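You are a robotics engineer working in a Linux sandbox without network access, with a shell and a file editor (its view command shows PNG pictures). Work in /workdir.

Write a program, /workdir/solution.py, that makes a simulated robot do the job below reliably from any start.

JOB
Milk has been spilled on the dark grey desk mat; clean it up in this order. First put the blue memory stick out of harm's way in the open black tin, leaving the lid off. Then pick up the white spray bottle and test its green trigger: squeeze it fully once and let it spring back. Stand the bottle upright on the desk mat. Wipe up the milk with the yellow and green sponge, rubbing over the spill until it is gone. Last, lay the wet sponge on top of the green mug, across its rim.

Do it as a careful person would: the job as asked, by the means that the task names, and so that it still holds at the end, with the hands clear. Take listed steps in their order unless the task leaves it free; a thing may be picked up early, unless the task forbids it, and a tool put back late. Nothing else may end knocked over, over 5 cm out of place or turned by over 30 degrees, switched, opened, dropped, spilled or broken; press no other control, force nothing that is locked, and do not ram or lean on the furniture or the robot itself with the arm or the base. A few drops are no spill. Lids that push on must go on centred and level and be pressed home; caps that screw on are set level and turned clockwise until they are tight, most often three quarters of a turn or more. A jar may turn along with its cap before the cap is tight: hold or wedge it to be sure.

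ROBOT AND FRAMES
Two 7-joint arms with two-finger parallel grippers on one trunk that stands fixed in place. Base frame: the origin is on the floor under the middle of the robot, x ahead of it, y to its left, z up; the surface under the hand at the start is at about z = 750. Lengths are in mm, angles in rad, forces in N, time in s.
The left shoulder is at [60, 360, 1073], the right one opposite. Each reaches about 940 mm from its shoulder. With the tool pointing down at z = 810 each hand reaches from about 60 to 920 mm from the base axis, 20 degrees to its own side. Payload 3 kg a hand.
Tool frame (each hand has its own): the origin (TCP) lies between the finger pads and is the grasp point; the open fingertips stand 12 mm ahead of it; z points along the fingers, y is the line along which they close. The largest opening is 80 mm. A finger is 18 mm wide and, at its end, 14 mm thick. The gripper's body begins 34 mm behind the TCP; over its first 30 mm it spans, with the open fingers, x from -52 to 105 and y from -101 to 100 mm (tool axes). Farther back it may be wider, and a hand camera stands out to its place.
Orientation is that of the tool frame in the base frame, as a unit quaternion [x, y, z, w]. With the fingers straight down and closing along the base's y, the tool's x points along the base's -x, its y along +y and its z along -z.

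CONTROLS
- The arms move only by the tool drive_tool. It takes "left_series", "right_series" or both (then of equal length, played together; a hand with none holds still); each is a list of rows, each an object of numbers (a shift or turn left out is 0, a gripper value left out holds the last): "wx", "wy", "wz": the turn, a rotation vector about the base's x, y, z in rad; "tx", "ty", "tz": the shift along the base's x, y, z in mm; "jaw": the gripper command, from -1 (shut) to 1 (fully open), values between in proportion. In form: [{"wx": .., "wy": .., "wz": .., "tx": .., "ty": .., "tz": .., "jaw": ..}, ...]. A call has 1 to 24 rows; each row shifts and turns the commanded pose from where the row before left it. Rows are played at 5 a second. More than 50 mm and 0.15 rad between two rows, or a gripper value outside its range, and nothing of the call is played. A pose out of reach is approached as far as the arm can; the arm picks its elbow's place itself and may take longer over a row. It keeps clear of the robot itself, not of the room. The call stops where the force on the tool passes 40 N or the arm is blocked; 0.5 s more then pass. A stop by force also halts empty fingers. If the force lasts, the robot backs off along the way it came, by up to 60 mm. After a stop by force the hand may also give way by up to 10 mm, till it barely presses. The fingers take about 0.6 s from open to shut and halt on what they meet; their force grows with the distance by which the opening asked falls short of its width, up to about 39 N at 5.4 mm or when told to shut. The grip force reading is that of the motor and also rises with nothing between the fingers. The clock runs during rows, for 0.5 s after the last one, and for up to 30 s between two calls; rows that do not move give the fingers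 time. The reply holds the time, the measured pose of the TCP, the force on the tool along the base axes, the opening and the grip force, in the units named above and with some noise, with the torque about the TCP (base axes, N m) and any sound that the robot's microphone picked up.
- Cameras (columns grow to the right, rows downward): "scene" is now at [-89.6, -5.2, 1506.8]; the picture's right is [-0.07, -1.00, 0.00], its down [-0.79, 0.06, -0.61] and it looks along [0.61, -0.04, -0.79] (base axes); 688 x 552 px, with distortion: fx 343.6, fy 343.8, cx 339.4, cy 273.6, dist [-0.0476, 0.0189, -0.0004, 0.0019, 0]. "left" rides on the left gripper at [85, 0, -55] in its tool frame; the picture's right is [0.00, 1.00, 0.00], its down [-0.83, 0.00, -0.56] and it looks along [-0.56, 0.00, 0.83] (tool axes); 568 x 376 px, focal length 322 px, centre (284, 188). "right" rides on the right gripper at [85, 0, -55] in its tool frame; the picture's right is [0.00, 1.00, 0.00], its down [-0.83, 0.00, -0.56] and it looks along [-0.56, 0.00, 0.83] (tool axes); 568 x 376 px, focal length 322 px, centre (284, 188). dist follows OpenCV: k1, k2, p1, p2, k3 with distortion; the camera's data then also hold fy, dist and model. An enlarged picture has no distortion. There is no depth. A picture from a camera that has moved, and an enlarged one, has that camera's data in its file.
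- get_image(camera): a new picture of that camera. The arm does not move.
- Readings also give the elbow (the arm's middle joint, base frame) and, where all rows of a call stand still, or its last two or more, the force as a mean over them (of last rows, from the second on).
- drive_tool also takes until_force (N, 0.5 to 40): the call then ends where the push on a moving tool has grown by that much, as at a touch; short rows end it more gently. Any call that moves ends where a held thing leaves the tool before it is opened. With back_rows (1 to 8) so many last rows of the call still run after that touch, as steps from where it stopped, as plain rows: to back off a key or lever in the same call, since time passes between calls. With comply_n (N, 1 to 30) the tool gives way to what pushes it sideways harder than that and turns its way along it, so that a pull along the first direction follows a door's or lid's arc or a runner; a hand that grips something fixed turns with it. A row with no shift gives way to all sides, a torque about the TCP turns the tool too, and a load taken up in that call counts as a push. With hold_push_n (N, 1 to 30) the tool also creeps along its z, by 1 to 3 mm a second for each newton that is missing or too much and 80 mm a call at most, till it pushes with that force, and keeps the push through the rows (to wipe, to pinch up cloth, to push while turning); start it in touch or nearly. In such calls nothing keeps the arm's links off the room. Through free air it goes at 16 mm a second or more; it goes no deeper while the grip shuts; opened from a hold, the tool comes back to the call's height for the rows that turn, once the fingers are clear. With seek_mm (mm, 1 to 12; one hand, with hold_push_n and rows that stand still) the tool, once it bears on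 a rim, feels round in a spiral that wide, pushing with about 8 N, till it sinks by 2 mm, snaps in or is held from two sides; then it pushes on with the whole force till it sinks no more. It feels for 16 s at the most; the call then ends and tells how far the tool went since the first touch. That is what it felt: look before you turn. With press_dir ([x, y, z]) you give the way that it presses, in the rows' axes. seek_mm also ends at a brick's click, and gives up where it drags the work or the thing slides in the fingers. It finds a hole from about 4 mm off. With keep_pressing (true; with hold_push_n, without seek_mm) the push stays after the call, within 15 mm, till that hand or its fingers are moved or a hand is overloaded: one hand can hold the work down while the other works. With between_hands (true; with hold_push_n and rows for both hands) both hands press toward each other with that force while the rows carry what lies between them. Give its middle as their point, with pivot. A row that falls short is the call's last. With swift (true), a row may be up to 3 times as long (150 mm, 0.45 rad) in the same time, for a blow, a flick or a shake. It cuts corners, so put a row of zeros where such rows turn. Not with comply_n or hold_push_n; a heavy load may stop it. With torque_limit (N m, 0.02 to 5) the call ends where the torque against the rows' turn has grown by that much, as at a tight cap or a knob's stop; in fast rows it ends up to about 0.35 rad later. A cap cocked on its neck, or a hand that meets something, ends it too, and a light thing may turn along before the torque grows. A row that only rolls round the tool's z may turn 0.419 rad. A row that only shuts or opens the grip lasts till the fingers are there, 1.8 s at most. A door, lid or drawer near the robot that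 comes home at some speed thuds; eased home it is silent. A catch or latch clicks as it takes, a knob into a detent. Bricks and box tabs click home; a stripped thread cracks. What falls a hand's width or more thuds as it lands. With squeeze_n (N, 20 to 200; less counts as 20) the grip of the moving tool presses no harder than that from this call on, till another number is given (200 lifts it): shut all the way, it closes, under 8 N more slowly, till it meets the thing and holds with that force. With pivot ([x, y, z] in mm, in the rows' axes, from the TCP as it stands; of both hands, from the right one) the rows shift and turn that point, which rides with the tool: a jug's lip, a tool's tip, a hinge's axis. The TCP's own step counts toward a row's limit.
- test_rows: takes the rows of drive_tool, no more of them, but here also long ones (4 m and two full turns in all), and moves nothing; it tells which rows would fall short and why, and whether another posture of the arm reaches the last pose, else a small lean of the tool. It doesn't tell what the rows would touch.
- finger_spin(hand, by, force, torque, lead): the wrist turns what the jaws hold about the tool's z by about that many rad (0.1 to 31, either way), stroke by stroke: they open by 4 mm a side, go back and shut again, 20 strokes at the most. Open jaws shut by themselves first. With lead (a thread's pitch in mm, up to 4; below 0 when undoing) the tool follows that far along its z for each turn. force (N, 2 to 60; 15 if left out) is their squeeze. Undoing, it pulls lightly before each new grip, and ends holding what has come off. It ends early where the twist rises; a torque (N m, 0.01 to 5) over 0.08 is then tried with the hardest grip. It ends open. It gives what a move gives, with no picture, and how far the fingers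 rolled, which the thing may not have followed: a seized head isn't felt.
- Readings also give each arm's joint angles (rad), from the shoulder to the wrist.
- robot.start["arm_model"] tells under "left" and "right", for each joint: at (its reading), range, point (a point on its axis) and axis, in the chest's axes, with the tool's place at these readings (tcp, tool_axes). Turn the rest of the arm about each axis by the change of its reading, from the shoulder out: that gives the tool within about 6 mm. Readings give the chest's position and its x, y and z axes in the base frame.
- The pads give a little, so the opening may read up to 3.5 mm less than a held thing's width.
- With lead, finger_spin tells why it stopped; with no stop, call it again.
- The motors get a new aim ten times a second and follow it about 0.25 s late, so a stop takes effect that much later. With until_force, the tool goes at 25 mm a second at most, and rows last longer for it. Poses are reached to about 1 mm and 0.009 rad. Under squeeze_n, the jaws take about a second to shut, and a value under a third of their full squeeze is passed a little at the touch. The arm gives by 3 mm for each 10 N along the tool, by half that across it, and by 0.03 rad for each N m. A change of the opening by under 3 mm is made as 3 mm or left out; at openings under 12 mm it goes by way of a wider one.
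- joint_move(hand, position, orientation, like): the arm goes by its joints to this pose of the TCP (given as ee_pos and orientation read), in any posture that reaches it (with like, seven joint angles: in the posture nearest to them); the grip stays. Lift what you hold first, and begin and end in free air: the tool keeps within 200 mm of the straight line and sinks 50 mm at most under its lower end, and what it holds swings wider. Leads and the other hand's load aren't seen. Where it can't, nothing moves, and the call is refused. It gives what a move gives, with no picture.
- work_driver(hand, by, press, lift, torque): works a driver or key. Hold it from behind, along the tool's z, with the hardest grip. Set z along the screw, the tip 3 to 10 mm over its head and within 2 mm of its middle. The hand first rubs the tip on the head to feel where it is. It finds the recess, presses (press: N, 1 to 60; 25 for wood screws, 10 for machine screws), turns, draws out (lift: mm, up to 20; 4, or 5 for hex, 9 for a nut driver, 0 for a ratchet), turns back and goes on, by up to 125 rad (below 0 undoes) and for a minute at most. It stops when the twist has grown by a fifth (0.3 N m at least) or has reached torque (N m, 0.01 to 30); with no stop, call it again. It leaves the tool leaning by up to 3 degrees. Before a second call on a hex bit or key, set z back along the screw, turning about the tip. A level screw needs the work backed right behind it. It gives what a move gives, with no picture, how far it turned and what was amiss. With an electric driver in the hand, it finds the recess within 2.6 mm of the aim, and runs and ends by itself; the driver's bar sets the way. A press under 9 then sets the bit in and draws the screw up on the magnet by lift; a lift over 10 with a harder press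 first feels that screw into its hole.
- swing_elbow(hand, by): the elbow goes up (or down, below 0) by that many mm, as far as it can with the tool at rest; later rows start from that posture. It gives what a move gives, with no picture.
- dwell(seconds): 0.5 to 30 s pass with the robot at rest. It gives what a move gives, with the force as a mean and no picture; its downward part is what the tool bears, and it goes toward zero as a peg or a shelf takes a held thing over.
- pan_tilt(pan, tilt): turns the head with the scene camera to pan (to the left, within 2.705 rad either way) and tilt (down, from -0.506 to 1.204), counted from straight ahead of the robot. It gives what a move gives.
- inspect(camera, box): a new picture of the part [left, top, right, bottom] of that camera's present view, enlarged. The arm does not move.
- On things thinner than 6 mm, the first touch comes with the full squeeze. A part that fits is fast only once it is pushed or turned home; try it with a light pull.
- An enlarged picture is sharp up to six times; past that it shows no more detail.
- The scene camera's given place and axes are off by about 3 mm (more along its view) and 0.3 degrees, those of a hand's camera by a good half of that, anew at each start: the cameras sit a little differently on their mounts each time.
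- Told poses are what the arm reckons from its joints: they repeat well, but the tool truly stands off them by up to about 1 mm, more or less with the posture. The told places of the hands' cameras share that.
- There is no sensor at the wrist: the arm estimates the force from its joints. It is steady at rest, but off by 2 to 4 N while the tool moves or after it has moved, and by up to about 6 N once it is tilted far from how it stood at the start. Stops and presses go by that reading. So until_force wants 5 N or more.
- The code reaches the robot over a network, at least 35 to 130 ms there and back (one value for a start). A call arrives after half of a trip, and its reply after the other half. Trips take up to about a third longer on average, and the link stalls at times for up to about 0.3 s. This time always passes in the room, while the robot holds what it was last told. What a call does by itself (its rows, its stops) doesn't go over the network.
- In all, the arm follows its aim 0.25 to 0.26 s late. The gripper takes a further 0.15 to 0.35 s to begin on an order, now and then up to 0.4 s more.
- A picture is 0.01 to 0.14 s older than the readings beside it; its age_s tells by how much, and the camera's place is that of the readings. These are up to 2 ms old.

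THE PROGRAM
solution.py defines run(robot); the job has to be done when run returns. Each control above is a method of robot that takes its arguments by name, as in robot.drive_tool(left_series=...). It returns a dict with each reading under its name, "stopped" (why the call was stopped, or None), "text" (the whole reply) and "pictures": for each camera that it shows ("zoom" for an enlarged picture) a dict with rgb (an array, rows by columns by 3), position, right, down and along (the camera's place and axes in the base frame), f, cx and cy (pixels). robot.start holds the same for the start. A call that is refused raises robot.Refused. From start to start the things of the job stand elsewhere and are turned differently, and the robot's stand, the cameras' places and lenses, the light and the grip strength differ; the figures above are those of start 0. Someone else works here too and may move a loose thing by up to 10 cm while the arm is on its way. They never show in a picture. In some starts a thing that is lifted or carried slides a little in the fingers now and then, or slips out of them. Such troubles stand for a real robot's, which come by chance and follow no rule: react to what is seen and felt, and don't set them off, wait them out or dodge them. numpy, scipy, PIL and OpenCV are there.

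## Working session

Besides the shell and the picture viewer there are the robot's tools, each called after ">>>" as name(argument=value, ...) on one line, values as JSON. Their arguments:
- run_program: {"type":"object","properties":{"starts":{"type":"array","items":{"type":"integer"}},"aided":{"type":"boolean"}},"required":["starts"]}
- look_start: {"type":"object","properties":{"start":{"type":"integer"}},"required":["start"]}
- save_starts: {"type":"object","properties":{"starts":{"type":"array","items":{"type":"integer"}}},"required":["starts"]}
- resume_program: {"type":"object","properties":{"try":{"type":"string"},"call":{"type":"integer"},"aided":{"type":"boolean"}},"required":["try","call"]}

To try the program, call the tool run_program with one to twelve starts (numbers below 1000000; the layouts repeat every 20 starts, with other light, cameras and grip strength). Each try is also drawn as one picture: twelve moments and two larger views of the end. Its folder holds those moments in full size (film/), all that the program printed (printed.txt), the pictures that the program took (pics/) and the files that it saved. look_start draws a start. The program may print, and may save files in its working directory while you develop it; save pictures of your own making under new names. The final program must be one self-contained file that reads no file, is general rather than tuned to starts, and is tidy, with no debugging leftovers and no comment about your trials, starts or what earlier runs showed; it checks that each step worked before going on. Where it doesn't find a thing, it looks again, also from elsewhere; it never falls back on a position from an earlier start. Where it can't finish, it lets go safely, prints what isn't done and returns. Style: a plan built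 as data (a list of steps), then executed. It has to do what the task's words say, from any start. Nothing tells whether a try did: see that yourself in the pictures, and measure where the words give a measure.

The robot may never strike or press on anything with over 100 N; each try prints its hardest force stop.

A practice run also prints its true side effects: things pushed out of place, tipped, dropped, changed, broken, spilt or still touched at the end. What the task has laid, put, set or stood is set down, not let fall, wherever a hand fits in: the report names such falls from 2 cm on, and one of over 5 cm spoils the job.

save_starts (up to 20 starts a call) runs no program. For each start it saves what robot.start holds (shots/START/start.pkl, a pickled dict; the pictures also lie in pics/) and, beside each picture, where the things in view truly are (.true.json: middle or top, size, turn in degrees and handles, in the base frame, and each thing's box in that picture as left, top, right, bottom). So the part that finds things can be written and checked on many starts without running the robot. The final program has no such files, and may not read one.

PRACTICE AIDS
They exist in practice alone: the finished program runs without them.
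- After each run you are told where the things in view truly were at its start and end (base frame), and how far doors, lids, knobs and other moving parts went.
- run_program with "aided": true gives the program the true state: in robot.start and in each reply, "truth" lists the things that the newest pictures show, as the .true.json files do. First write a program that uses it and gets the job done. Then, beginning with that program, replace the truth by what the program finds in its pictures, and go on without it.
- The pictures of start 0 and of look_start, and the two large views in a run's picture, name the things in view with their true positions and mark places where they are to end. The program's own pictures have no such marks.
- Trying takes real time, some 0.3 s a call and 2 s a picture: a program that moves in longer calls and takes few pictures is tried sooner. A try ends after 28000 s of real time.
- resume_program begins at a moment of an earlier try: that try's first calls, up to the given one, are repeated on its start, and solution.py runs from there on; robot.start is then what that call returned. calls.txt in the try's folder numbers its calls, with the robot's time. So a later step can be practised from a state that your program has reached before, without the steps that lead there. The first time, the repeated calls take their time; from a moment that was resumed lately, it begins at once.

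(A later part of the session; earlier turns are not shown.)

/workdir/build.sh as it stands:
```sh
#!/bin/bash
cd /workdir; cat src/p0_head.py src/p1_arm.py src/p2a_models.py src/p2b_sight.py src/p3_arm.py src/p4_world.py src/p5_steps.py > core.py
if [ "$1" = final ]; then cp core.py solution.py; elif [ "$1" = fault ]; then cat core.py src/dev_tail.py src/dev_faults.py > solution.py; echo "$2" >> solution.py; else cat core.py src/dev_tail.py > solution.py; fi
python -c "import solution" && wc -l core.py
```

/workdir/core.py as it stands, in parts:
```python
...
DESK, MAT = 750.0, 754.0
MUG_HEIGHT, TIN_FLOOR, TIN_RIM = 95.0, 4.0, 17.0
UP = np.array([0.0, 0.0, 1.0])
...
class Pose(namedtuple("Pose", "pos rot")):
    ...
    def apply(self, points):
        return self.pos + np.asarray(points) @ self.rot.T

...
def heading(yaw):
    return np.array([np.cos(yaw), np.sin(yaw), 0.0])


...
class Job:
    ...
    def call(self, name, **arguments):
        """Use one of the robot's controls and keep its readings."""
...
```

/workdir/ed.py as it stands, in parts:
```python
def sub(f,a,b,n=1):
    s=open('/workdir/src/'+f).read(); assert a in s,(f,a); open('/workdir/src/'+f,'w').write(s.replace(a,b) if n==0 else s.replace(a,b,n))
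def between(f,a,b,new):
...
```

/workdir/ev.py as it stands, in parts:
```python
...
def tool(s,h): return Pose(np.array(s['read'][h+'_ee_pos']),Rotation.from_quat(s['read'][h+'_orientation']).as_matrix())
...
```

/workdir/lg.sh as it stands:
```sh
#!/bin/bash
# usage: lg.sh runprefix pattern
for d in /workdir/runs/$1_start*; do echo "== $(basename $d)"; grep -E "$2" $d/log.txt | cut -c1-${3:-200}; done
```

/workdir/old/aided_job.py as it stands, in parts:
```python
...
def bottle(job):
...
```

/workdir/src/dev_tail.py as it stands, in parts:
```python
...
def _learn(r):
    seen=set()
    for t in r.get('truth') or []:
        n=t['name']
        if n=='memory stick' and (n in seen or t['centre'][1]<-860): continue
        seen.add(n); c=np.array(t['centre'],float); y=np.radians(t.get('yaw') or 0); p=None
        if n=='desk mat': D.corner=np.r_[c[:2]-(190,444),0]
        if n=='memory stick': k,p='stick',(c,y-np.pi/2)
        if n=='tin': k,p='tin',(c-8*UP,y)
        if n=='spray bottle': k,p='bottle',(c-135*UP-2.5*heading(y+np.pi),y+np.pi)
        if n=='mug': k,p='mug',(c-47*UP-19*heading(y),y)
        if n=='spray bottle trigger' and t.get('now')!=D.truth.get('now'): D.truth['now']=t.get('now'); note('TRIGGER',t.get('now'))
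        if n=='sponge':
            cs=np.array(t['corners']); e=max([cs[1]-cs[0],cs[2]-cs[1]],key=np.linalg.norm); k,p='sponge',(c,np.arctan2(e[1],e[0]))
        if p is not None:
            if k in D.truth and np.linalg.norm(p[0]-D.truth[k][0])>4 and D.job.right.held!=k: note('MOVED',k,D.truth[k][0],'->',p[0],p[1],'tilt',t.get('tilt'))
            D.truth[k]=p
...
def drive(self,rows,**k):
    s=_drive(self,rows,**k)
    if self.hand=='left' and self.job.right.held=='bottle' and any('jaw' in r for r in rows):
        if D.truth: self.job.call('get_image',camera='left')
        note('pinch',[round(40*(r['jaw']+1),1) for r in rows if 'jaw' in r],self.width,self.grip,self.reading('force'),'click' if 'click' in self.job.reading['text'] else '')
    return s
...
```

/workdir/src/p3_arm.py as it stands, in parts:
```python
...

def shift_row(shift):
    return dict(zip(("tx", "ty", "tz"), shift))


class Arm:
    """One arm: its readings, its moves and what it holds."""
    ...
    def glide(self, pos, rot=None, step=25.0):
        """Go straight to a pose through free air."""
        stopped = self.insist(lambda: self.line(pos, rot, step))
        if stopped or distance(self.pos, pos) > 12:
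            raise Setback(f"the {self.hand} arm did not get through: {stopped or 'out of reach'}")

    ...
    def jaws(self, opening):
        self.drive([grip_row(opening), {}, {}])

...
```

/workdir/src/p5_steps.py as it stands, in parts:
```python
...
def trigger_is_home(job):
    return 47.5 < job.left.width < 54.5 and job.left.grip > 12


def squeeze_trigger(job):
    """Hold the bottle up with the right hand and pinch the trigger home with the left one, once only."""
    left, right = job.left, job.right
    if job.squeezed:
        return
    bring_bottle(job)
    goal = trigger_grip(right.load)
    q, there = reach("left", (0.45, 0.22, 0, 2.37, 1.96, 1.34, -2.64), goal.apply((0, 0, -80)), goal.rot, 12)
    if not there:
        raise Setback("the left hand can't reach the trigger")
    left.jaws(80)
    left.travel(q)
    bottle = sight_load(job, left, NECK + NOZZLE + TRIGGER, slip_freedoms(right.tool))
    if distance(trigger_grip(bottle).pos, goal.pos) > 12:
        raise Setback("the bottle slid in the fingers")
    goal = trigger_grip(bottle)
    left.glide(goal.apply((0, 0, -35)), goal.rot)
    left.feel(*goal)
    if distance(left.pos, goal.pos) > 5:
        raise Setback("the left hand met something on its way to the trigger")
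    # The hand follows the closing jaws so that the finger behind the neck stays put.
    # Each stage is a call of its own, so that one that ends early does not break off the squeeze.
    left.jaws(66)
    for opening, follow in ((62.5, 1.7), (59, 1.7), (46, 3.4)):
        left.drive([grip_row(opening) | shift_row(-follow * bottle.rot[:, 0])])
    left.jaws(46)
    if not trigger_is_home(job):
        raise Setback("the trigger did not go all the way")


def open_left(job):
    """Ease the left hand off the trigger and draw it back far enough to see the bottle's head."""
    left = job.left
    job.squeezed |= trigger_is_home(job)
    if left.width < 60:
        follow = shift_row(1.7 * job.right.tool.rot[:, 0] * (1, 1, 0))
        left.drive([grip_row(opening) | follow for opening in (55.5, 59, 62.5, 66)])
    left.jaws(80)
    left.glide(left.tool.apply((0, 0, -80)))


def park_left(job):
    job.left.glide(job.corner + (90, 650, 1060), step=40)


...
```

>>> run_program(starts=[15203,20716,19612,5304], aided=true)

```text
start 15203: the program ran to its end; ended at 205 s after 145 calls; force stops 0; side effects: none; picture: runs/029_start15203/film.png
truly, at the start (base frame, mm): memory stick middle [748.0, -667.0, 754.0], turned 165.0 degrees; tin middle [591.0, -737.0, 758.0], turned 120.0 degrees; spray bottle middle [543.0, -479.0, 885.0], turned -30.0 degrees; spray bottle trigger middle [511.0, -460.0, 975.0], turned to -0.0 degrees (shut 0.0, open 20.0); desk mat middle [654.0, 114.0, 752.0], turned -90.0 degrees; sponge middle [700.0, -280.0, 770.0]; mug middle [729.0, -391.0, 797.0], turned -172.0 degrees; computer mouse middle [626.0, -167.0, 774.0], turned -88.0 degrees; left mouse button middle [661.0, -157.0, 781.0], slid to -0.0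 (shut 0.0, open 1.0); mouse wheel middle [662.0, -171.0, 782.0], turned to -0.0 degrees (shut 0.0, open 360.0); right mouse button middle [662.0, -185.0, 779.0], slid to -0.0 (shut 0.0, open 1.0); number pad full stop key middle [700.0, -38.0, 777.0], slid to -0.0 (shut 0.0, open 4.0); number pad enter key middle [711.0, -56.0, 777.0], slid to -0.0 (shut 0.0, open 4.0); number pad zero key middle [697.0, -9.0, 777.0], slid to -0.0 (shut 0.0, open 4.0); number pad three key middle [719.0, -36.0, 777.0], slid to -0.0 (shut 0.0, open 4.0); right arrow key middle [694.0, 24.0, 777.0], slid to -0.0 (shut 0.0, open 4.0)
truly, at the end (base frame, mm): memory stick middle [586.0, -730.0, 758.0], turned -158.0 degrees; tin middle [591.0, -737.0, 758.0], turned 120.0 degrees; spray bottle middle [571.0, 15.0, 889.0], turned 0.0 degrees; spray bottle trigger middle [535.0, 15.0, 979.0], turned to -0.0 degrees (shut 0.0, open 20.0); desk mat middle [654.0, 114.0, 752.0], turned -90.0 degrees; sponge middle [750.0, -388.0, 861.0]; mug middle [729.0, -391.0, 797.0], turned -172.0 degrees; system key middle [667.0, 325.0, 777.0], slid to -0.0 (shut 0.0, open 4.0); control key middle [665.0, 349.0, 777.0], slid to -0.0 (shut 0.0, open 4.0); alt key middle [669.0, 302.0, 777.0], slid to -0.0 (shut 0.0, open 4.0); shift key middle [684.0, 341.0, 777.0], slid to -0.0 (shut 0.0, open 4.0); letter z key middle [687.0, 310.0, 777.0], slid to -0.0 (shut 0.0, open 4.0); letter x key middle [689.0, 291.0, 777.0], slid to -0.0 (shut 0.0, open 4.0); letter c key middle [691.0, 272.0, 777.0], slid to -0.0 (shut 0.0, open 4.0); letter a key middle [705.0, 322.0, 777.0], slid to -0.0 (shut 0.0, open 4.0); caps lock key middle [703.0, 348.0, 777.0], slid to -0.0 (shut 0.0, open 4.0)
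truly, parts that move: spray bottle trigger turns from 0 (shut) to 20 (open) degrees: -0 at the start, -0 to 20 on the way, -0 at the end; left mouse button slides from 0 (shut) to 1 (open) mm: -0 at the start, -0 to -0 on the way, -0 at the end; mouse wheel turns from 0 (shut) to 360 (open) degrees: -0 at the start, -0 to -0 on the way, -0 at the end; right mouse button slides from 0 (shut) to 1 (open) mm: -0 at the start, -0 to -0 on the way, -0 at the end; number pad full stop key slides from 0 (shut) to 4 (open) mm: -0 at the start, -0 to -0 on the way, -0 at the end; number pad enter key slides from 0 (shut) to 4 (open) mm: -0 at the start, -0 to -0 on the way, -0 at the end; number pad zero key slides from 0 (shut) to 4 (open) mm: -0 at the start, -0 to -0 on the way, -0 at the end; number pad three key slides from 0 (shut) to 4 (open) mm: -0 at the start, -0 to -0 on the way, -0 at the end
The job is done.

start 20716: the program ran to its end; ended at 208 s after 150 calls; force stops 0; side effects: none; picture: runs/029_start20716/film.png
truly, at the start (base frame, mm): memory stick middle [648.0, -667.0, 754.0], turned 165.0 degrees; tin middle [434.0, -626.0, 758.0], turned 43.0 degrees; spray bottle middle [438.0, -471.0, 885.0], turned -53.0 degrees; spray bottle trigger middle [416.0, -442.0, 975.0], turned to -0.0 degrees (shut 0.0, open 20.0); desk mat middle [554.0, 114.0, 752.0], turned -90.0 degrees; sponge middle [600.0, -280.0, 770.0]; mug middle [650.0, -444.0, 797.0], turned -176.0 degrees; left mouse button middle [561.0, -157.0, 781.0], slid to -0.0 (shut 0.0, open 1.0); computer mouse middle [526.0, -167.0, 774.0], turned -88.0 degrees; number pad zero key middle [597.0, -9.0, 777.0], slid to -0.0 (shut 0.0, open 4.0); number pad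 full stop key middle [600.0, -38.0, 777.0], slid to -0.0 (shut 0.0, open 4.0); right arrow key middle [594.0, 24.0, 777.0], slid to -0.0 (shut 0.0, open 4.0); mouse wheel middle [562.0, -171.0, 782.0], turned to -0.0 degrees (shut 0.0, open 360.0); down arrow key middle [592.0, 43.0, 777.0], slid to -0.0 (shut 0.0, open 4.0); number pad enter key middle [611.0, -56.0, 777.0], slid to -0.0 (shut 0.0, open 4.0); left arrow key middle [590.0, 62.0, 777.0], slid to -0.0 (shut 0.0, open 4.0)
truly, at the end (base frame, mm): memory stick middle [428.0, -633.0, 758.0], turned 134.0 degrees; tin middle [434.0, -626.0, 758.0], turned 43.0 degrees; spray bottle middle [466.0, 17.0, 889.0], turned 0.0 degrees; spray bottle trigger middle [429.0, 17.0, 979.0], turned to -0.0 degrees (shut 0.0, open 20.0); desk mat middle [554.0, 114.0, 752.0], turned -90.0 degrees; sponge middle [670.0, -444.0, 861.0]; mug middle [650.0, -444.0, 797.0], turned -175.0 degrees; system key middle [567.0, 325.0, 777.0], slid to -0.0 (shut 0.0, open 4.0); control key middle [565.0, 349.0, 777.0], slid to -0.0 (shut 0.0, open 4.0); alt key middle [569.0, 302.0, 777.0], slid to -0.0 (shut 0.0, open 4.0); shift key middle [584.0, 341.0, 777.0], slid to -0.0 (shut 0.0, open 4.0); letter z key middle [587.0, 310.0, 777.0], slid to -0.0 (shut 0.0, open 4.0); letter x key middle [589.0, 291.0, 777.0], slid to -0.0 (shut 0.0, open 4.0); letter c key middle [591.0, 272.0, 777.0], slid to -0.0 (shut 0.0, open 4.0); space key middle [575.0, 230.0, 777.0], slid to -0.0 (shut 0.0, open 4.0); letter a key middle [605.0, 322.0, 777.0], slid to -0.0 (shut 0.0, open 4.0)
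truly, parts that move: spray bottle trigger turns from 0 (shut) to 20 (open) degrees: -0 at the start, -0 to 20 on the way, -0 at the end; left mouse button slides from 0 (shut) to 1 (open) mm: -0 at the start, -0 to -0 on the way, -0 at the end; number pad zero key slides from 0 (shut) to 4 (open) mm: -0 at the start, -0 to -0 on the way, -0 at the end; number pad full stop key slides from 0 (shut) to 4 (open) mm: -0 at the start, -0 to -0 on the way, -0 at the end; right arrow key slides from 0 (shut) to 4 (open) mm: -0 at the start, -0 to -0 on the way, -0 at the end; mouse wheel turns from 0 (shut) to 360 (open) degrees: -0 at the start, -0 to -0 on the way, -0 at the end; down arrow key slides from 0 (shut) to 4 (open) mm: -0 at the start, -0 to -0 on the way, -0 at the end; number pad enter key slides from 0 (shut) to 4 (open) mm: -0 at the start, -0 to -0 on the way, -0 at the end
The job is done.

start 19612: the program ran to its end; ended at 204 s after 145 calls; force stops 0; side effects: none; picture: runs/029_start19612/film.png
truly, at the start (base frame, mm): memory stick middle [648.0, -667.0, 754.0], turned 165.0 degrees; tin middle [517.0, -624.0, 758.0], turned 23.0 degrees; spray bottle middle [482.0, -442.0, 885.0], turned 131.0 degrees; desk mat middle [554.0, 114.0, 752.0], turned -90.0 degrees; sponge middle [600.0, -280.0, 770.0]; mug middle [665.0, -413.0, 797.0], turned 10.0 degrees; battery pack middle [240.0, -870.0, 785.0], turned 173.0 degrees; left mouse button middle [561.0, -157.0, 781.0], slid to -0.0 (shut 0.0, open 1.0); mouse wheel middle [562.0, -171.0, 782.0], turned to -0.0 degrees (shut 0.0, open 360.0); number pad full stop key middle [600.0, -38.0, 777.0], slid to -0.0 (shut 0.0, open 4.0); computer mouse middle [526.0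, -167.0, 774.0], turned -88.0 degrees; number pad enter key middle [611.0, -56.0, 777.0], slid to -0.0 (shut 0.0, open 4.0); number pad zero key middle [597.0, -9.0, 777.0], slid to -0.0 (shut 0.0, open 4.0); right mouse button middle [562.0, -185.0, 779.0], slid to -0.0 (shut 0.0, open 1.0); number pad three key middle [619.0, -36.0, 777.0], slid to -0.0 (shut 0.0, open 4.0); number pad two key middle [617.0, -17.0, 777.0], slid to -0.0 (shut 0.0, open 4.0)
truly, at the end (base frame, mm): memory stick middle [515.0, -626.0, 758.0], turned 114.0 degrees; tin middle [517.0, -625.0, 758.0], turned 22.0 degrees; spray bottle middle [459.0, 18.0, 889.0], turned 0.0 degrees; spray bottle trigger middle [422.0, 18.0, 979.0], turned to -0.0 degrees (shut 0.0, open 20.0); desk mat middle [554.0, 114.0, 752.0], turned -90.0 degrees; sponge middle [647.0, -416.0, 861.0]; mug middle [665.0, -413.0, 797.0], turned 10.0 degrees; system key middle [567.0, 325.0, 777.0], slid to -0.0 (shut 0.0, open 4.0); control key middle [565.0, 349.0, 777.0], slid to -0.0 (shut 0.0, open 4.0); alt key middle [569.0, 302.0, 777.0], slid to -0.0 (shut 0.0, open 4.0); shift key middle [584.0, 341.0, 777.0], slid to -0.0 (shut 0.0, open 4.0); letter z key middle [587.0, 310.0, 777.0], slid to -0.0 (shut 0.0, open 4.0); letter x key middle [589.0, 291.0, 777.0], slid to -0.0 (shut 0.0, open 4.0); letter c key middle [591.0, 272.0, 777.0], slid to -0.0 (shut 0.0, open 4.0); caps lock key middle [603.0, 348.0, 777.0], slid to -0.0 (shut 0.0, open 4.0); letter a key middle [605.0, 322.0, 777.0], slid to -0.0 (shut 0.0, open 4.0)
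truly, parts that move: left mouse button slides from 0 (shut) to 1 (open) mm: -0 at the start, -0 to -0 on the way, -0 at the end; mouse wheel turns from 0 (shut) to 360 (open) degrees: -0 at the start, -0 to -0 on the way, -0 at the end; number pad full stop key slides from 0 (shut) to 4 (open) mm: -0 at the start, -0 to -0 on the way, -0 at the end; number pad enter key slides from 0 (shut) to 4 (open) mm: -0 at the start, -0 to -0 on the way, -0 at the end; number pad zero key slides from 0 (shut) to 4 (open) mm: -0 at the start, -0 to -0 on the way, -0 at the end; right mouse button slides from 0 (shut) to 1 (open) mm: -0 at the start, -0 to -0 on the way, -0 at the end; number pad three key slides from 0 (shut) to 4 (open) mm: -0 at the start, -0 to -0 on the way, -0 at the end; number pad two key slides from 0 (shut) to 4 (open) mm: -0 at the start, -0 to -0 on the way, -0 at the end
The job is done.

start 5304: the program ran to its end; ended at 216 s after 147 calls; force stops 0; side effects: none; picture: runs/029_start5304/film.png
truly, at the start (base frame, mm): memory stick middle [698.0, -667.0, 754.0], turned 165.0 degrees; tin middle [493.0, -601.0, 758.0], turned -2.0 degrees; spray bottle middle [471.0, -468.0, 885.0], turned -96.0 degrees; spray bottle trigger middle [475.0, -431.0, 975.0], turned to -0.0 degrees (shut 0.0, open 20.0); desk mat middle [604.0, 114.0, 752.0], turned -90.0 degrees; sponge middle [650.0, -280.0, 770.0]; mug middle [682.0, -466.0, 797.0], turned -170.0 degrees; battery pack middle [135.0, -885.0, 785.0], turned 166.0 degrees; battery pack middle [290.0, -870.0, 785.0], turned 173.0 degrees; battery pack middle [235.0, -925.0, 785.0], turned -156.0 degrees; computer mouse middle [576.0, -167.0, 774.0], turned -88.0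 degrees; left mouse button middle [611.0, -157.0, 781.0], slid to -0.0 (shut 0.0, open 1.0); mouse wheel middle [612.0, -171.0, 782.0], turned to -0.0 degrees (shut 0.0, open 360.0); memory stick middle [60.0, -894.0, 754.0], turned -20.0 degrees; right mouse button middle [612.0, -185.0, 779.0], slid to -0.0 (shut 0.0, open 1.0); number pad full stop key middle [650.0, -38.0, 777.0], slid to -0.0 (shut 0.0, open 4.0)
truly, at the end (base frame, mm): memory stick middle [492.0, -601.0, 758.0], turned 59.0 degrees; tin middle [493.0, -601.0, 758.0], turned -2.0 degrees; spray bottle middle [518.0, 14.0, 889.0], turned 0.0 degrees; spray bottle trigger middle [481.0, 14.0, 979.0], turned to -0.0 degrees (shut 0.0, open 20.0); desk mat middle [604.0, 114.0, 752.0], turned -90.0 degrees; sponge middle [700.0, -463.0, 861.0]; mug middle [682.0, -466.0, 797.0], turned -170.0 degrees; system key middle [617.0, 325.0, 777.0], slid to -0.0 (shut 0.0, open 4.0); control key middle [615.0, 349.0, 777.0], slid to -0.0 (shut 0.0, open 4.0); alt key middle [619.0, 302.0, 777.0], slid to -0.0 (shut 0.0, open 4.0); shift key middle [634.0, 341.0, 777.0], slid to -0.0 (shut 0.0, open 4.0); letter z key middle [637.0, 310.0, 777.0], slid to -0.0 (shut 0.0, open 4.0); letter x key middle [639.0, 291.0, 777.0], slid to -0.0 (shut 0.0, open 4.0); letter c key middle [641.0, 272.0, 777.0], slid to -0.0 (shut 0.0, open 4.0); letter a key middle [655.0, 322.0, 777.0], slid to -0.0 (shut 0.0, open 4.0); caps lock key middle [653.0, 348.0, 777.0], slid to -0.0 (shut 0.0, open 4.0)
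truly, parts that move: spray bottle trigger turns from 0 (shut) to 20 (open) degrees: -0 at the start, -0 to 20 on the way, -0 at the end; left mouse button slides from 0 (shut) to 1 (open) mm: -0 at the start, -0 to -0 on the way, -0 at the end; mouse wheel turns from 0 (shut) to 360 (open) degrees: -0 at the start, -0 to -0 on the way, 0 at the end; right mouse button slides from 0 (shut) to 1 (open) mm: -0 at the start, -0 to -0 on the way, -0 at the end; number pad full stop key slides from 0 (shut) to 4 (open) mm: -0 at the start, -0 to -0 on the way, -0 at the end; charger switch turns from -12 (shut) to 12 (open) degrees: -12 at the start, -12 to -12 on the way, -12 at the end; space key slides from 0 (shut) to 4 (open) mm: -0 at the start, -0 to -0 on the way, -0 at the end; second alt key slides from 0 (shut) to 4 (open) mm: -0 at the start, -0 to -0 on the way, -0 at the end
The job is done.
```

```bash
cd /workdir && ./lg.sh 029 'pinch|TRIGGER|squeeze |SETBACK|STOP.*left hand|load left' 150
```

```text
== 029_start15203
  1 TRIGGER -0.0
 66 pinch [80.0] 79.9 0.1 [2.3, 0.3, -2.3] 
 70 load left bottle ev 1.13 2682 shift [-0.7 -0.  -0.7] turn [ 0.  -0.5  0. ] err [ 0.5 -0.4  0.2] 0.0 head [-1.6  0.5  0.2]
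 74 pinch [66.0] 66.0 0.2 [1.8, 0.9, -2.2] 
 76 pinch [62.5] 62.9 3.2 [2.1, 0.8, -2.0] 
 77 TRIGGER 7.9
 77 STOP drive_tool stopped in row 1 (left hand): the held thing left the tool;  [ 575.2   16.5 1041.7] 24.0 41.9
 78 pinch [59.0] 58.3 8.6 [1.4, 1.1, -2.1] 
 79 TRIGGER 20.0
 80 pinch [46.0] 50.9 24.5 [0.4, -0.1, -1.7] click
 82 pinch [46.0] 50.9 25.7 [0.0, -0.1, -1.6] 
 82 squeeze 50.9 25.7 [0.0, -0.1, -1.6] [1.5, 0.0, -7.7] [ 0.2  0.3  0.5  1.7 -0.2  1.1  0.8]
 84 TRIGGER -0.0
 85 pinch [55.5, 59.0, 62.5, 66.0] 65.5 0.1 [2.1, -0.4, -1.1] 
 87 pinch [80.0] 79.7 0.1 [1.7, -0.4, -1.1] 
 89 load left bottle ev 1.12 2202 shift [-0.5 -0.  -0.7] turn [ 0.  -0.5  0. ] err [ 0.7 -1.   0.2] 0.0 head [-1.4  0.3  0.1]
== 029_start19612
 12 TRIGGER -0.0
 66 pinch [80.0] 79.9 0.1 [1.5, -0.6, -1.1] 
 70 load left bottle ev 1.27 2680 shift [-2.3  0.   3.2] turn [-0.  -0.4  0. ] err [-0.7 -0.4  2.4] -0.5 head [-2.   0.1  2.4]
 74 pinch [66.0] 66.4 1.4 [-0.6, 2.4, 2.7] 
 76 pinch [62.5] 63.1 2.2 [0.2, 2.1, 2.3] 
 77 TRIGGER 10.9
 77 STOP drive_tool stopped in row 1 (left hand): the held thing left the tool;  [ 469.    17.5 1041.2] 23.9 29.7
 78 pinch [59.0] 56.8 8.9 [-3.1, 1.6, 1.9] click
 79 TRIGGER 20.0
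 80 pinch [46.0] 51.4 17.8 [-6.7, 0.1, 2.2] 
 82 pinch [46.0] 51.4 18.2 [-7.2, 0.0, 2.2] 
 82 squeeze 51.4 18.2 [-7.2, 0.0, 2.2] [0.9, 0.5, -5.9] [-0.3  0.1  1.1  2.1 -0.1  1.   0.8]
 84 TRIGGER -0.0
 85 pinch [55.5, 59.0, 62.5, 66.0] 66.4 0.1 [-3.1, 1.2, 2.6] 
 87 pinch [80.0] 79.9 0.1 [-3.0, 1.2, 2.6] 
 89 load left bottle ev 1.06 2203 shift [-6.   0.1  2.9] turn [ 0.   0.3 -0. ] err [-4.3  0.4  2. ] -0.5 head [-0.7  0.3  2. ]
== 029_start20716
  1 TRIGGER -0.0
 68 pinch [80.0] 79.9 0.0 [-0.5, -0.4, 1.2] 
 72 load left bottle ev 1.04 2676 shift [-2.4  0.   2. ] turn [0.  0.4 0. ] err [-2.3  0.6  0.5] -0.1 head [-0.6 -0.7  0.5]
 76 pinch [66.0] 65.9 0.1 [-0.3, 2.4, -1.2] 
 77 TRIGGER 2.0
 77 STOP drive_tool stopped in row 1 (left hand): the held thing left the tool;  [ 472.    16.2 1042.3] 23.9 40.3
 78 TRIGGER 2.1
 78 pinch [62.5] 61.7 7.0 [0.1, 1.7, -2.1] 
 79 TRIGGER 7.4
 79 STOP drive_tool stopped in row 1 (left hand): the held thing left the tool;  [ 472.2   16.2 1042.5] 23.9 40.1
 80 pinch [59.0] 58.7 7.8 [-1.4, 0.1, -0.7] 
 81 TRIGGER 20.0
 82 pinch [46.0] 51.0 39.2 [-0.4, 0.1, -0.7] click
 84 pinch [46.0] 51.0 38.4 [-0.4, 0.0, -0.9] 
 84 squeeze 51.0 38.4 [-0.4, 0.0, -0.9] [-0.3, 0.7, -6.9] [ 0.1  0.1  0.6  2.1 -0.   1.   0.8]
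 86 TRIGGER -0.0
 87 pinch [55.5, 59.0, 62.5, 66.0] 65.8 0.0 [0.3, -1.5, -1.0] 
 89 pinch [80.0] 79.8 0.0 [0.5, -1.6, -1.1] 
 91 load left bottle ev 0.96 2191 shift [-1.9  0.   1.9] turn [ 0.   0.2 -0. ] err [-0.8 -0.9  0.8] -0.1 head [ 0.3 -0.9  0.8]
== 029_start5304
  1 TRIGGER -0.0
 67 pinch [80.0] 80.0 0.0 [0.7, -1.8, 0.4] 
 71 load left bottle ev 1.14 2682 shift [-1.2  0.   0.5] turn [ 0.   0.2 -0. ] err [-1.1 -0.2 -0.2] -0.1 head [-0.9  1.6 -0.2]
 75 pinch [66.0] 66.1 0.0 [1.6, 0.4, 1.2] 
 77 pinch [62.5] 62.8 3.0 [0.6, -1.0, 0.7] 
 78 TRIGGER 10.4
 78 STOP drive_tool stopped in row 1 (left hand): the held thing left the tool;  [ 524.2   17.2 1041.5] 23.8 35.9
 79 pinch [59.0] 57.1 10.2 [1.9, -2.1, -0.6] click
 80 TRIGGER 20.0
 81 pinch [46.0] 51.3 21.9 [-2.0, -1.3, 0.7] 
 83 pinch [46.0] 51.3 21.1 [-2.1, -1.1, 0.7] 
 83 squeeze 51.3 21.1 [-2.1, -1.1, 0.7] [1.4, 1.6, -7.6] [ 0.2  0.2  0.5  1.9 -0.1  1.1  0.8]
 85 TRIGGER -0.0
 86 pinch [55.5, 59.0, 62.5, 66.0] 65.8 0.0 [1.2, -1.5, 0.6] 
 88 pinch [80.0] 80.0 0.0 [1.0, -1.5, 0.6] 
 90 load left bottle ev 1.14 2199 shift [-2.   0.   0.4] turn [ 0.   0.2 -0. ] err [-2.4 -0.1 -0.3] -0.1 head [ 0.5  1.7 -0.3]
```

```bash
cd /workdir && cat > /tmp/e2.py <<'E'
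from ed import *
f='p5_steps.py'
s=open('/workdir/src/'+f).read()
a=s.index("    # The hand follows the closing jaws"); b=s.index("    if not trigger_is_home(job):")
s=s[:a]+'''    # The hand steps to where the middle of the pinch will be, so that the jaws can close in one stroke.
    left.glide(goal.pos - TRIGGER_TRAVEL / 2 * bottle.rot[:, 0])
    left.jaws(46)
    job.call("dwell", seconds=0.5)
'''+s[b:]
a=s.index("def open_left(job):"); b=s.index("def park_left(job):")
s=s[:a]+'''def open_left(job):
    """Open the left hand and draw it back far enough to see the bottle's head."""
    left, pinching = job.left, job.left.width < 70
    job.squeezed |= trigger_is_home(job)
    left.jaws(80)
    if pinching:
        left.glide(left.pos + TRIGGER_TRAVEL / 2 * heading(job.right.tool.yaw))
    left.glide(left.tool.apply((0, 0, -80)))


'''+s[b:]
open('/workdir/src/'+f,'w').write(s)
sub('p3_arm.py','''

def shift_row(shift):
    return dict(zip(("tx", "ty", "tz"), shift))
''','')
sub('p0_head.py','MUG_HEIGHT, TIN_FLOOR, TIN_RIM = 95.0, 4.0, 17.0','MUG_HEIGHT, TIN_FLOOR, TIN_RIM, TRIGGER_TRAVEL = 95.0, 4.0, 17.0, 13.0')
E
PYTHONPATH=/workdir python /tmp/e2.py && sed -i "s/note('pinch',/note('pinch',D.truth.get('tilt'),/; s/if n=='spray bottle': k,p=/if n=='spray bottle': D.truth['tilt']=t.get('tilt'); k,p=/" src/dev_tail.py && ./build.sh && diff final_v1.py core.py; grep -n "tilt" src/dev_tail.py | cut -c1-160
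```

```text
1323 core.py
21c21
< MUG_HEIGHT, TIN_FLOOR, TIN_RIM = 95.0, 4.0, 17.0
---
> MUG_HEIGHT, TIN_FLOOR, TIN_RIM, TRIGGER_TRAVEL = 95.0, 4.0, 17.0, 13.0
702c702
<         self.setbacks, self.random = 0, np.random.default_rng(0)
---
>         self.squeezed, self.setbacks, self.random = False, 0, np.random.default_rng(0)
1064a1065,1068
> def trigger_is_home(job):
>     return 47.5 < job.left.width < 54.5 and job.left.grip > 12
> 
> 
1066c1070
<     """Hold the bottle up with the right hand and pinch the trigger home with the left one."""
---
>     """Hold the bottle up with the right hand and pinch the trigger home with the left one, once only."""
1067a1072,1073
>     if job.squeezed:
>         return
1083,1087c1089,1093
<     # The hand follows the closing jaws so that the finger behind the neck stays put.
<     follow = dict(zip(("tx", "ty", "tz"), -1.7 * bottle.rot[:, 0]))
<     left.jaws(66)
<     left.drive([grip_row(opening) | follow for opening in (62.5, 59, 55.5, 52)] + [grip_row(46), {}, {}, {}])
<     if not 47.5 < left.width < 54.5 or left.grip < 12:
---
>     # The hand steps to where the middle of the pinch will be, so that the jaws can close in one stroke.
>     left.glide(goal.pos - TRIGGER_TRAVEL / 2 * bottle.rot[:, 0])
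>     left.jaws(46)
>     job.call("dwell", seconds=0.5)
>     if not trigger_is_home(job):
1092,1096c1098,1100
<     """Ease the left hand off the trigger and draw it back far enough to see the bottle's head."""
<     left = job.left
<     if left.width < 60:
<         follow = dict(zip(("tx", "ty", "tz"), 1.7 * job.right.tool.rot[:, 0] * (1, 1, 0)))
<         left.drive([grip_row(opening) | follow for opening in (55.5, 59, 62.5, 66)])
---
>     """Open the left hand and draw it back far enough to see the bottle's head."""
>     left, pinching = job.left, job.left.width < 70
>     job.squeezed |= trigger_is_home(job)
1097a1102,1103
>     if pinching:
>         left.glide(left.pos + TRIGGER_TRAVEL / 2 * heading(job.right.tool.yaw))
17:        if n=='spray bottle': D.truth['tilt']=t.get('tilt'); k,p='bottle',(c-135*UP-2.5*heading(y+np.pi),y+np.pi)
23:            if k in D.truth and np.linalg.norm(p[0]-D.truth[k][0])>4 and D.job.right.held!=k: note('MOVED',k,D.truth[k][0],'->',p[0],p[1],'tilt',t.get('tilt'
101:        note('pinch',D.truth.get('tilt'),[round(40*(r['jaw']+1),1) for r in rows if 'jaw' in r],self.width,self.grip,self.reading('force'),'click' if 'click
```

>>> run_program(starts=[20716,19612,5304], aided=true)

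```text
start 20716: the program ran to its end; ended at 201 s after 141 calls; force stops 0; side effects: none; picture: runs/030_start20716/film.png
truly, at the start (base frame, mm): memory stick middle [648.0, -667.0, 754.0], turned 165.0 degrees; tin middle [434.0, -626.0, 758.0], turned 43.0 degrees; spray bottle middle [438.0, -471.0, 885.0], turned -53.0 degrees; spray bottle trigger middle [416.0, -442.0, 975.0], turned to -0.0 degrees (shut 0.0, open 20.0); desk mat middle [554.0, 114.0, 752.0], turned -90.0 degrees; sponge middle [600.0, -280.0, 770.0]; mug middle [650.0, -444.0, 797.0], turned -176.0 degrees; left mouse button middle [561.0, -157.0, 781.0], slid to -0.0 (shut 0.0, open 1.0); computer mouse middle [526.0, -167.0, 774.0], turned -88.0 degrees; number pad zero key middle [597.0, -9.0, 777.0], slid to -0.0 (shut 0.0, open 4.0); number pad full stop key middle [600.0, -38.0, 777.0], slid to -0.0 (shut 0.0, open 4.0); right arrow key middle [594.0, 24.0, 777.0], slid to -0.0 (shut 0.0, open 4.0); mouse wheel middle [562.0, -171.0, 782.0], turned to -0.0 degrees (shut 0.0, open 360.0); down arrow key middle [592.0, 43.0, 777.0], slid to -0.0 (shut 0.0, open 4.0); number pad enter key middle [611.0, -56.0, 777.0], slid to -0.0 (shut 0.0, open 4.0); left arrow key middle [590.0, 62.0, 777.0], slid to -0.0 (shut 0.0, open 4.0)
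truly, at the end (base frame, mm): memory stick middle [425.0, -633.0, 758.0], turned 133.0 degrees; tin middle [434.0, -626.0, 758.0], turned 43.0 degrees; spray bottle middle [468.0, 17.0, 889.0], turned 0.0 degrees; spray bottle trigger middle [431.0, 17.0, 979.0], turned to -0.0 degrees (shut 0.0, open 20.0); desk mat middle [554.0, 114.0, 752.0], turned -90.0 degrees; sponge middle [671.0, -444.0, 861.0]; mug middle [650.0, -444.0, 797.0], turned -175.0 degrees; system key middle [567.0, 325.0, 777.0], slid to -0.0 (shut 0.0, open 4.0); control key middle [565.0, 349.0, 777.0], slid to -0.0 (shut 0.0, open 4.0); alt key middle [569.0, 302.0, 777.0], slid to -0.0 (shut 0.0, open 4.0); shift key middle [584.0, 341.0, 777.0], slid to -0.0 (shut 0.0, open 4.0); letter z key middle [587.0, 310.0, 777.0], slid to -0.0 (shut 0.0, open 4.0); letter x key middle [589.0, 291.0, 777.0], slid to -0.0 (shut 0.0, open 4.0); letter c key middle [591.0, 272.0, 777.0], slid to -0.0 (shut 0.0, open 4.0); letter a key middle [605.0, 322.0, 777.0], slid to -0.0 (shut 0.0, open 4.0); caps lock key middle [603.0, 348.0, 777.0], slid to -0.0 (shut 0.0, open 4.0)
truly, parts that move: spray bottle trigger turns from 0 (shut) to 20 (open) degrees: -0 at the start, -0 to 20 on the way, -0 at the end; left mouse button slides from 0 (shut) to 1 (open) mm: -0 at the start, -0 to -0 on the way, -0 at the end; number pad zero key slides from 0 (shut) to 4 (open) mm: -0 at the start, -0 to -0 on the way, -0 at the end; number pad full stop key slides from 0 (shut) to 4 (open) mm: -0 at the start, -0 to -0 on the way, -0 at the end; right arrow key slides from 0 (shut) to 4 (open) mm: -0 at the start, -0 to -0 on the way, -0 at the end; mouse wheel turns from 0 (shut) to 360 (open) degrees: -0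 at the start, -0 to -0 on the way, 0 at the end; down arrow key slides from 0 (shut) to 4 (open) mm: -0 at the start, -0 to -0 on the way, -0 at the end; number pad enter key slides from 0 (shut) to 4 (open) mm: -0 at the start, -0 to -0 on the way, -0 at the end
The job is done.

start 19612: the program ran to its end; ended at 202 s after 139 calls; force stops 0; side effects: none; picture: runs/030_start19612/film.png
truly, at the start (base frame, mm): memory stick middle [648.0, -667.0, 754.0], turned 165.0 degrees; tin middle [517.0, -624.0, 758.0], turned 23.0 degrees; spray bottle middle [482.0, -442.0, 885.0], turned 131.0 degrees; desk mat middle [554.0, 114.0, 752.0], turned -90.0 degrees; sponge middle [600.0, -280.0, 770.0]; mug middle [665.0, -413.0, 797.0], turned 10.0 degrees; battery pack middle [240.0, -870.0, 785.0], turned 173.0 degrees; left mouse button middle [561.0, -157.0, 781.0], slid to -0.0 (shut 0.0, open 1.0); mouse wheel middle [562.0, -171.0, 782.0], turned to -0.0 degrees (shut 0.0, open 360.0); number pad full stop key middle [600.0, -38.0, 777.0], slid to -0.0 (shut 0.0, open 4.0); computer mouse middle [526.0, -167.0, 774.0], turned -88.0 degrees; number pad enter key middle [611.0, -56.0, 777.0], slid to -0.0 (shut 0.0, open 4.0); number pad zero key middle [597.0, -9.0, 777.0], slid to -0.0 (shut 0.0, open 4.0); right mouse button middle [562.0, -185.0, 779.0], slid to -0.0 (shut 0.0, open 1.0); number pad three key middle [619.0, -36.0, 777.0], slid to -0.0 (shut 0.0, open 4.0); number pad two key middle [617.0, -17.0, 777.0], slid to -0.0 (shut 0.0, open 4.0)
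truly, at the end (base frame, mm): memory stick middle [516.0, -624.0, 758.0], turned 113.0 degrees; tin middle [517.0, -623.0, 758.0], turned 23.0 degrees; spray bottle middle [465.0, 18.0, 889.0], turned 0.0 degrees; spray bottle trigger middle [428.0, 18.0, 979.0], turned to -0.0 degrees (shut 0.0, open 20.0); desk mat middle [554.0, 114.0, 752.0], turned -90.0 degrees; sponge middle [647.0, -416.0, 861.0]; mug middle [665.0, -413.0, 797.0], turned 10.0 degrees; system key middle [567.0, 325.0, 777.0], slid to -0.0 (shut 0.0, open 4.0); control key middle [565.0, 349.0, 777.0], slid to -0.0 (shut 0.0, open 4.0); alt key middle [569.0, 302.0, 777.0], slid to -0.0 (shut 0.0, open 4.0); shift key middle [584.0, 341.0, 777.0], slid to -0.0 (shut 0.0, open 4.0); letter z key middle [587.0, 310.0, 777.0], slid to -0.0 (shut 0.0, open 4.0); letter x key middle [589.0, 291.0, 777.0], slid to -0.0 (shut 0.0, open 4.0); letter c key middle [591.0, 272.0, 777.0], slid to -0.0 (shut 0.0, open 4.0); caps lock key middle [603.0, 348.0, 777.0], slid to -0.0 (shut 0.0, open 4.0); letter a key middle [605.0, 322.0, 777.0], slid to -0.0 (shut 0.0, open 4.0)
truly, parts that move: left mouse button slides from 0 (shut) to 1 (open) mm: -0 at the start, -0 to -0 on the way, -0 at the end; mouse wheel turns from 0 (shut) to 360 (open) degrees: -0 at the start, -0 to -0 on the way, -0 at the end; number pad full stop key slides from 0 (shut) to 4 (open) mm: -0 at the start, -0 to -0 on the way, -0 at the end; number pad enter key slides from 0 (shut) to 4 (open) mm: -0 at the start, -0 to -0 on the way, -0 at the end; number pad zero key slides from 0 (shut) to 4 (open) mm: -0 at the start, -0 to -0 on the way, -0 at the end; right mouse button slides from 0 (shut) to 1 (open) mm: -0 at the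 start, -0 to -0 on the way, -0 at the end; number pad three key slides from 0 (shut) to 4 (open) mm: -0 at the start, -0 to -0 on the way, -0 at the end; number pad two key slides from 0 (shut) to 4 (open) mm: -0 at the start, -0 to -0 on the way, -0 at the end
The job is done.

start 5304: the program ran to its end; ended at 212 s after 140 calls; force stops 0; side effects: none; picture: runs/030_start5304/film.png
truly, at the start (base frame, mm): memory stick middle [698.0, -667.0, 754.0], turned 165.0 degrees; tin middle [493.0, -601.0, 758.0], turned -2.0 degrees; spray bottle middle [471.0, -468.0, 885.0], turned -96.0 degrees; spray bottle trigger middle [475.0, -431.0, 975.0], turned to -0.0 degrees (shut 0.0, open 20.0); desk mat middle [604.0, 114.0, 752.0], turned -90.0 degrees; sponge middle [650.0, -280.0, 770.0]; mug middle [682.0, -466.0, 797.0], turned -170.0 degrees; battery pack middle [135.0, -885.0, 785.0], turned 166.0 degrees; battery pack middle [290.0, -870.0, 785.0], turned 173.0 degrees; battery pack middle [235.0, -925.0, 785.0], turned -156.0 degrees; computer mouse middle [576.0, -167.0, 774.0], turned -88.0 degrees; left mouse button middle [611.0, -157.0, 781.0], slid to -0.0 (shut 0.0, open 1.0); mouse wheel middle [612.0, -171.0, 782.0], turned to -0.0 degrees (shut 0.0, open 360.0); memory stick middle [60.0, -894.0, 754.0], turned -20.0 degrees; right mouse button middle [612.0, -185.0, 779.0], slid to -0.0 (shut 0.0, open 1.0); number pad full stop key middle [650.0, -38.0, 777.0], slid to -0.0 (shut 0.0, open 4.0)
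truly, at the end (base frame, mm): memory stick middle [491.0, -599.0, 758.0], turned 58.0 degrees; tin middle [493.0, -601.0, 758.0], turned -2.0 degrees; spray bottle middle [521.0, 14.0, 889.0], turned 0.0 degrees; spray bottle trigger middle [484.0, 14.0, 979.0], turned to -0.0 degrees (shut 0.0, open 20.0); desk mat middle [604.0, 114.0, 752.0], turned -90.0 degrees; sponge middle [700.0, -462.0, 861.0]; mug middle [682.0, -466.0, 797.0], turned -170.0 degrees; system key middle [617.0, 325.0, 777.0], slid to -0.0 (shut 0.0, open 4.0); control key middle [615.0, 349.0, 777.0], slid to -0.0 (shut 0.0, open 4.0); alt key middle [619.0, 302.0, 777.0], slid to -0.0 (shut 0.0, open 4.0); shift key middle [634.0, 341.0, 777.0], slid to -0.0 (shut 0.0, open 4.0); letter z key middle [637.0, 310.0, 777.0], slid to -0.0 (shut 0.0, open 4.0); letter x key middle [639.0, 291.0, 777.0], slid to -0.0 (shut 0.0, open 4.0); letter c key middle [641.0, 272.0, 777.0], slid to -0.0 (shut 0.0, open 4.0); space key middle [625.0, 230.0, 777.0], slid to -0.0 (shut 0.0, open 4.0); letter a key middle [655.0, 322.0, 777.0], slid to -0.0 (shut 0.0, open 4.0)
truly, parts that move: spray bottle trigger turns from 0 (shut) to 20 (open) degrees: -0 at the start, -0 to 20 on the way, -0 at the end; left mouse button slides from 0 (shut) to 1 (open) mm: -0 at the start, -0 to -0 on the way, -0 at the end; mouse wheel turns from 0 (shut) to 360 (open) degrees: -0 at the start, -0 to -0 on the way, -0 at the end; right mouse button slides from 0 (shut) to 1 (open) mm: -0 at the start, -0 to -0 on the way, -0 at the end; number pad full stop key slides from 0 (shut) to 4 (open) mm: -0 at the start, -0 to -0 on the way, -0 at the end; charger switch turns from -12 (shut) to 12 (open) degrees: -12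 at the start, -12 to -12 on the way, -12 at the end; space key slides from 0 (shut) to 4 (open) mm: -0 at the start, -0 to -0 on the way, -0 at the end; second alt key slides from 0 (shut) to 4 (open) mm: -0 at the start, -0 to -0 on the way, -0 at the end
The job is done.
```

```bash
cd /workdir && ./lg.sh 030 'pinch|TRIGGER|squeeze |SETBACK|STOP.*left hand|load left|release bottle|find bottle 20' 150
```

```text
== 030_start19612
 12 TRIGGER -0.0
 67 pinch 0 [80.0] 79.8 0.1 [-0.1, -0.8, -2.0] 
 71 load left bottle ev 1.34 2686 shift [-4.  -0.   3.4] turn [ 0.  -0.1 -0. ] err [-1.5  1.   2. ] 0.1 head [-2.3  0.1  2. ]
 75 TRIGGER 20.0
 76 pinch 1 [46.0] 51.2 18.0 [-1.3, 2.9, 1.4] click
 77 squeeze 51.2 18.0 [-1.2, 2.9, 1.5] [-2.4, -1.3, -5.6] [-0.3  0.1  1.1  2.1 -0.1  1.   0.8]
 79 TRIGGER -0.0
 80 pinch 0 [80.0] 79.9 0.1 [-3.0, 2.6, 1.3] 
 83 load left bottle ev 1.14 2190 shift [-4.3 -0.   3.6] turn [ 0. -0. -0.] err [-0.2  0.4  2.1] 0.1 head [-1.3 -0.5  2.1]
 87 release bottle [ 470.9   16.6 1004.2] [471.4  18.1 752.5] [0.2, 1.2, -6.1]
 90 find bottle 20 ev 1.21 5654 [467.1  18.  754. ] -180  err [-0.4  0.   0. ] 0.3
== 030_start20716
  1 TRIGGER -0.0
 68 pinch 0 [80.0] 79.9 0.0 [0.3, -0.8, -0.4] 
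 72 load left bottle ev 1.06 2679 shift [-0.6 -0.   1.4] turn [ 0.  -0.2 -0. ] err [1.3 0.8 0.6] -0.0 head [ 0.2 -0.1  0.6]
 76 TRIGGER 20.0
 77 pinch 0 [46.0] 50.5 38.6 [-0.3, -0.8, -1.1] click
 78 squeeze 50.5 38.1 [-0.1, -1.2, -1.3] [-1.5, -0.9, -3.5] [ 0.1  0.1  0.6  2.1 -0.   1.   0.8]
 80 TRIGGER -0.0
 81 pinch 0 [80.0] 79.5 0.0 [-1.1, 0.4, -0.6] 
 84 load left bottle ev 1.02 2189 shift [-2.4  0.   1.2] turn [-0.   0.3  0. ] err [-1.1  0.4  0.7] 0.0 head [-0.5 -0.5  0.7]
 88 release bottle [ 471.6   15.9 1005.1] [471.9  16.4 753.4] [0.7, 0.9, -4.1]
 91 find bottle 20 ev 1.18 5681 [470.9  16.3 754. ] 180  err [ 0.4 -0.7  0. ] -0.2
== 030_start5304
  1 TRIGGER -0.0
 67 pinch 0 [80.0] 80.0 0.1 [0.5, -0.4, 1.8] 
 71 load left bottle ev 1.11 2678 shift [-1.   0.   0.2] turn [-0.  -0.1  0. ] err [-0.6  1.3 -0.5] 0.0 head [-1.6  1.3 -0.5]
 75 TRIGGER 20.0
 76 pinch 0 [46.0] 50.9 21.2 [2.4, -1.8, -0.2] click
 77 squeeze 50.9 21.8 [2.4, -2.0, -0.2] [-1.4, 1.2, -5.5] [ 0.2  0.2  0.5  1.9 -0.1  1.1  0.7]
 79 TRIGGER -0.0
 80 pinch 0 [80.0] 80.0 0.1 [-1.0, -2.6, 0.9] 
 83 load left bottle ev 1.02 2198 shift [-0.9 -0.   0.6] turn [ 0.  -0.1  0. ] err [ 0.  -0.5 -0.1] 0.2 head [-0.6  0.8 -0.1]
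 87 release bottle [ 524.    15.7 1004.6] [523.5  15.2 753.5] [1.5, 1.4, -5.4]
 90 find bottle 20 ev 1.10 5715 [523.6  15.8 754. ] -180  err [0.1 1.7 0. ] 0.2
```

```bash
cd /workdir && ./build.sh final && cmp core.py solution.py && md5sum solution.py && awk 'length>120' solution.py | wc -l && sed -n '/^def trigger_grip/,/^def bottle_on_mat/p' solution.py
```

```text
1323 core.py
eeead0de1a8daadcb3286ecbcbb5bc95  solution.py
0
def trigger_grip(bottle):
    """The left hand's pose for a pinch across the trigger and the bottle's neck."""
    side = bottle.rot[:, 1] * np.sign(bottle.rot[1, 1])
    return Pose(bottle.apply((16, 0, 207)), tool_axes(-side, -bottle.rot[:, 2]))


def trigger_is_home(job):
    return 47.5 < job.left.width < 54.5 and job.left.grip > 12


def squeeze_trigger(job):
    """Hold the bottle up with the right hand and pinch the trigger home with the left one, once only."""
    left, right = job.left, job.right
    if job.squeezed:
        return
    bring_bottle(job)
    goal = trigger_grip(right.load)
    q, there = reach("left", (0.45, 0.22, 0, 2.37, 1.96, 1.34, -2.64), goal.apply((0, 0, -80)), goal.rot, 12)
    if not there:
        raise Setback("the left hand can't reach the trigger")
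    left.jaws(80)
    left.travel(q)
    bottle = sight_load(job, left, NECK + NOZZLE + TRIGGER, slip_freedoms(right.tool))
    if distance(trigger_grip(bottle).pos, goal.pos) > 12:
        raise Setback("the bottle slid in the fingers")
    goal = trigger_grip(bottle)
    left.glide(goal.apply((0, 0, -35)), goal.rot)
    left.feel(*goal)
    if distance(left.pos, goal.pos) > 5:
        raise Setback("the left hand met something on its way to the trigger")
    # The hand steps to where the middle of the pinch will be, so that the jaws can close in one stroke.
    left.glide(goal.pos - TRIGGER_TRAVEL / 2 * bottle.rot[:, 0])
    left.jaws(46)
    job.call("dwell", seconds=0.5)
    if not trigger_is_home(job):
        raise Setback("the trigger did not go all the way")


def open_left(job):
    """Open the left hand and draw it back far enough to see the bottle's head."""
    left, pinching = job.left, job.left.width < 70
    job.squeezed |= trigger_is_home(job)
    left.jaws(80)
    if pinching:
        left.glide(left.pos + TRIGGER_TRAVEL / 2 * heading(job.right.tool.yaw))
    left.glide(left.tool.apply((0, 0, -80)))


def park_left(job):
    job.left.glide(job.corner + (90, 650, 1060), step=40)


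def release_trigger(job):
    """Let go of the trigger and see that it has sprung back."""
    right = job.right
    if right.held:
        open_left(job)
        bottle = sight_load(job, job.left, NECK + NOZZLE, slip_freedoms(right.tool))
        pulled = bottle.moved(np.r_[0, 0, 0, 0.35 * bottle.rot[:, 1]], bottle.apply((35, 0, 245)))
        views = [job.look(job.left, at_load=True)]
        if match(views, TRIGGER, bottle)[0] < match(views, TRIGGER, pulled)[0]:
            raise Setback("the trigger has not sprung back")
        park_left(job)


def bottle_on_mat(job):
```

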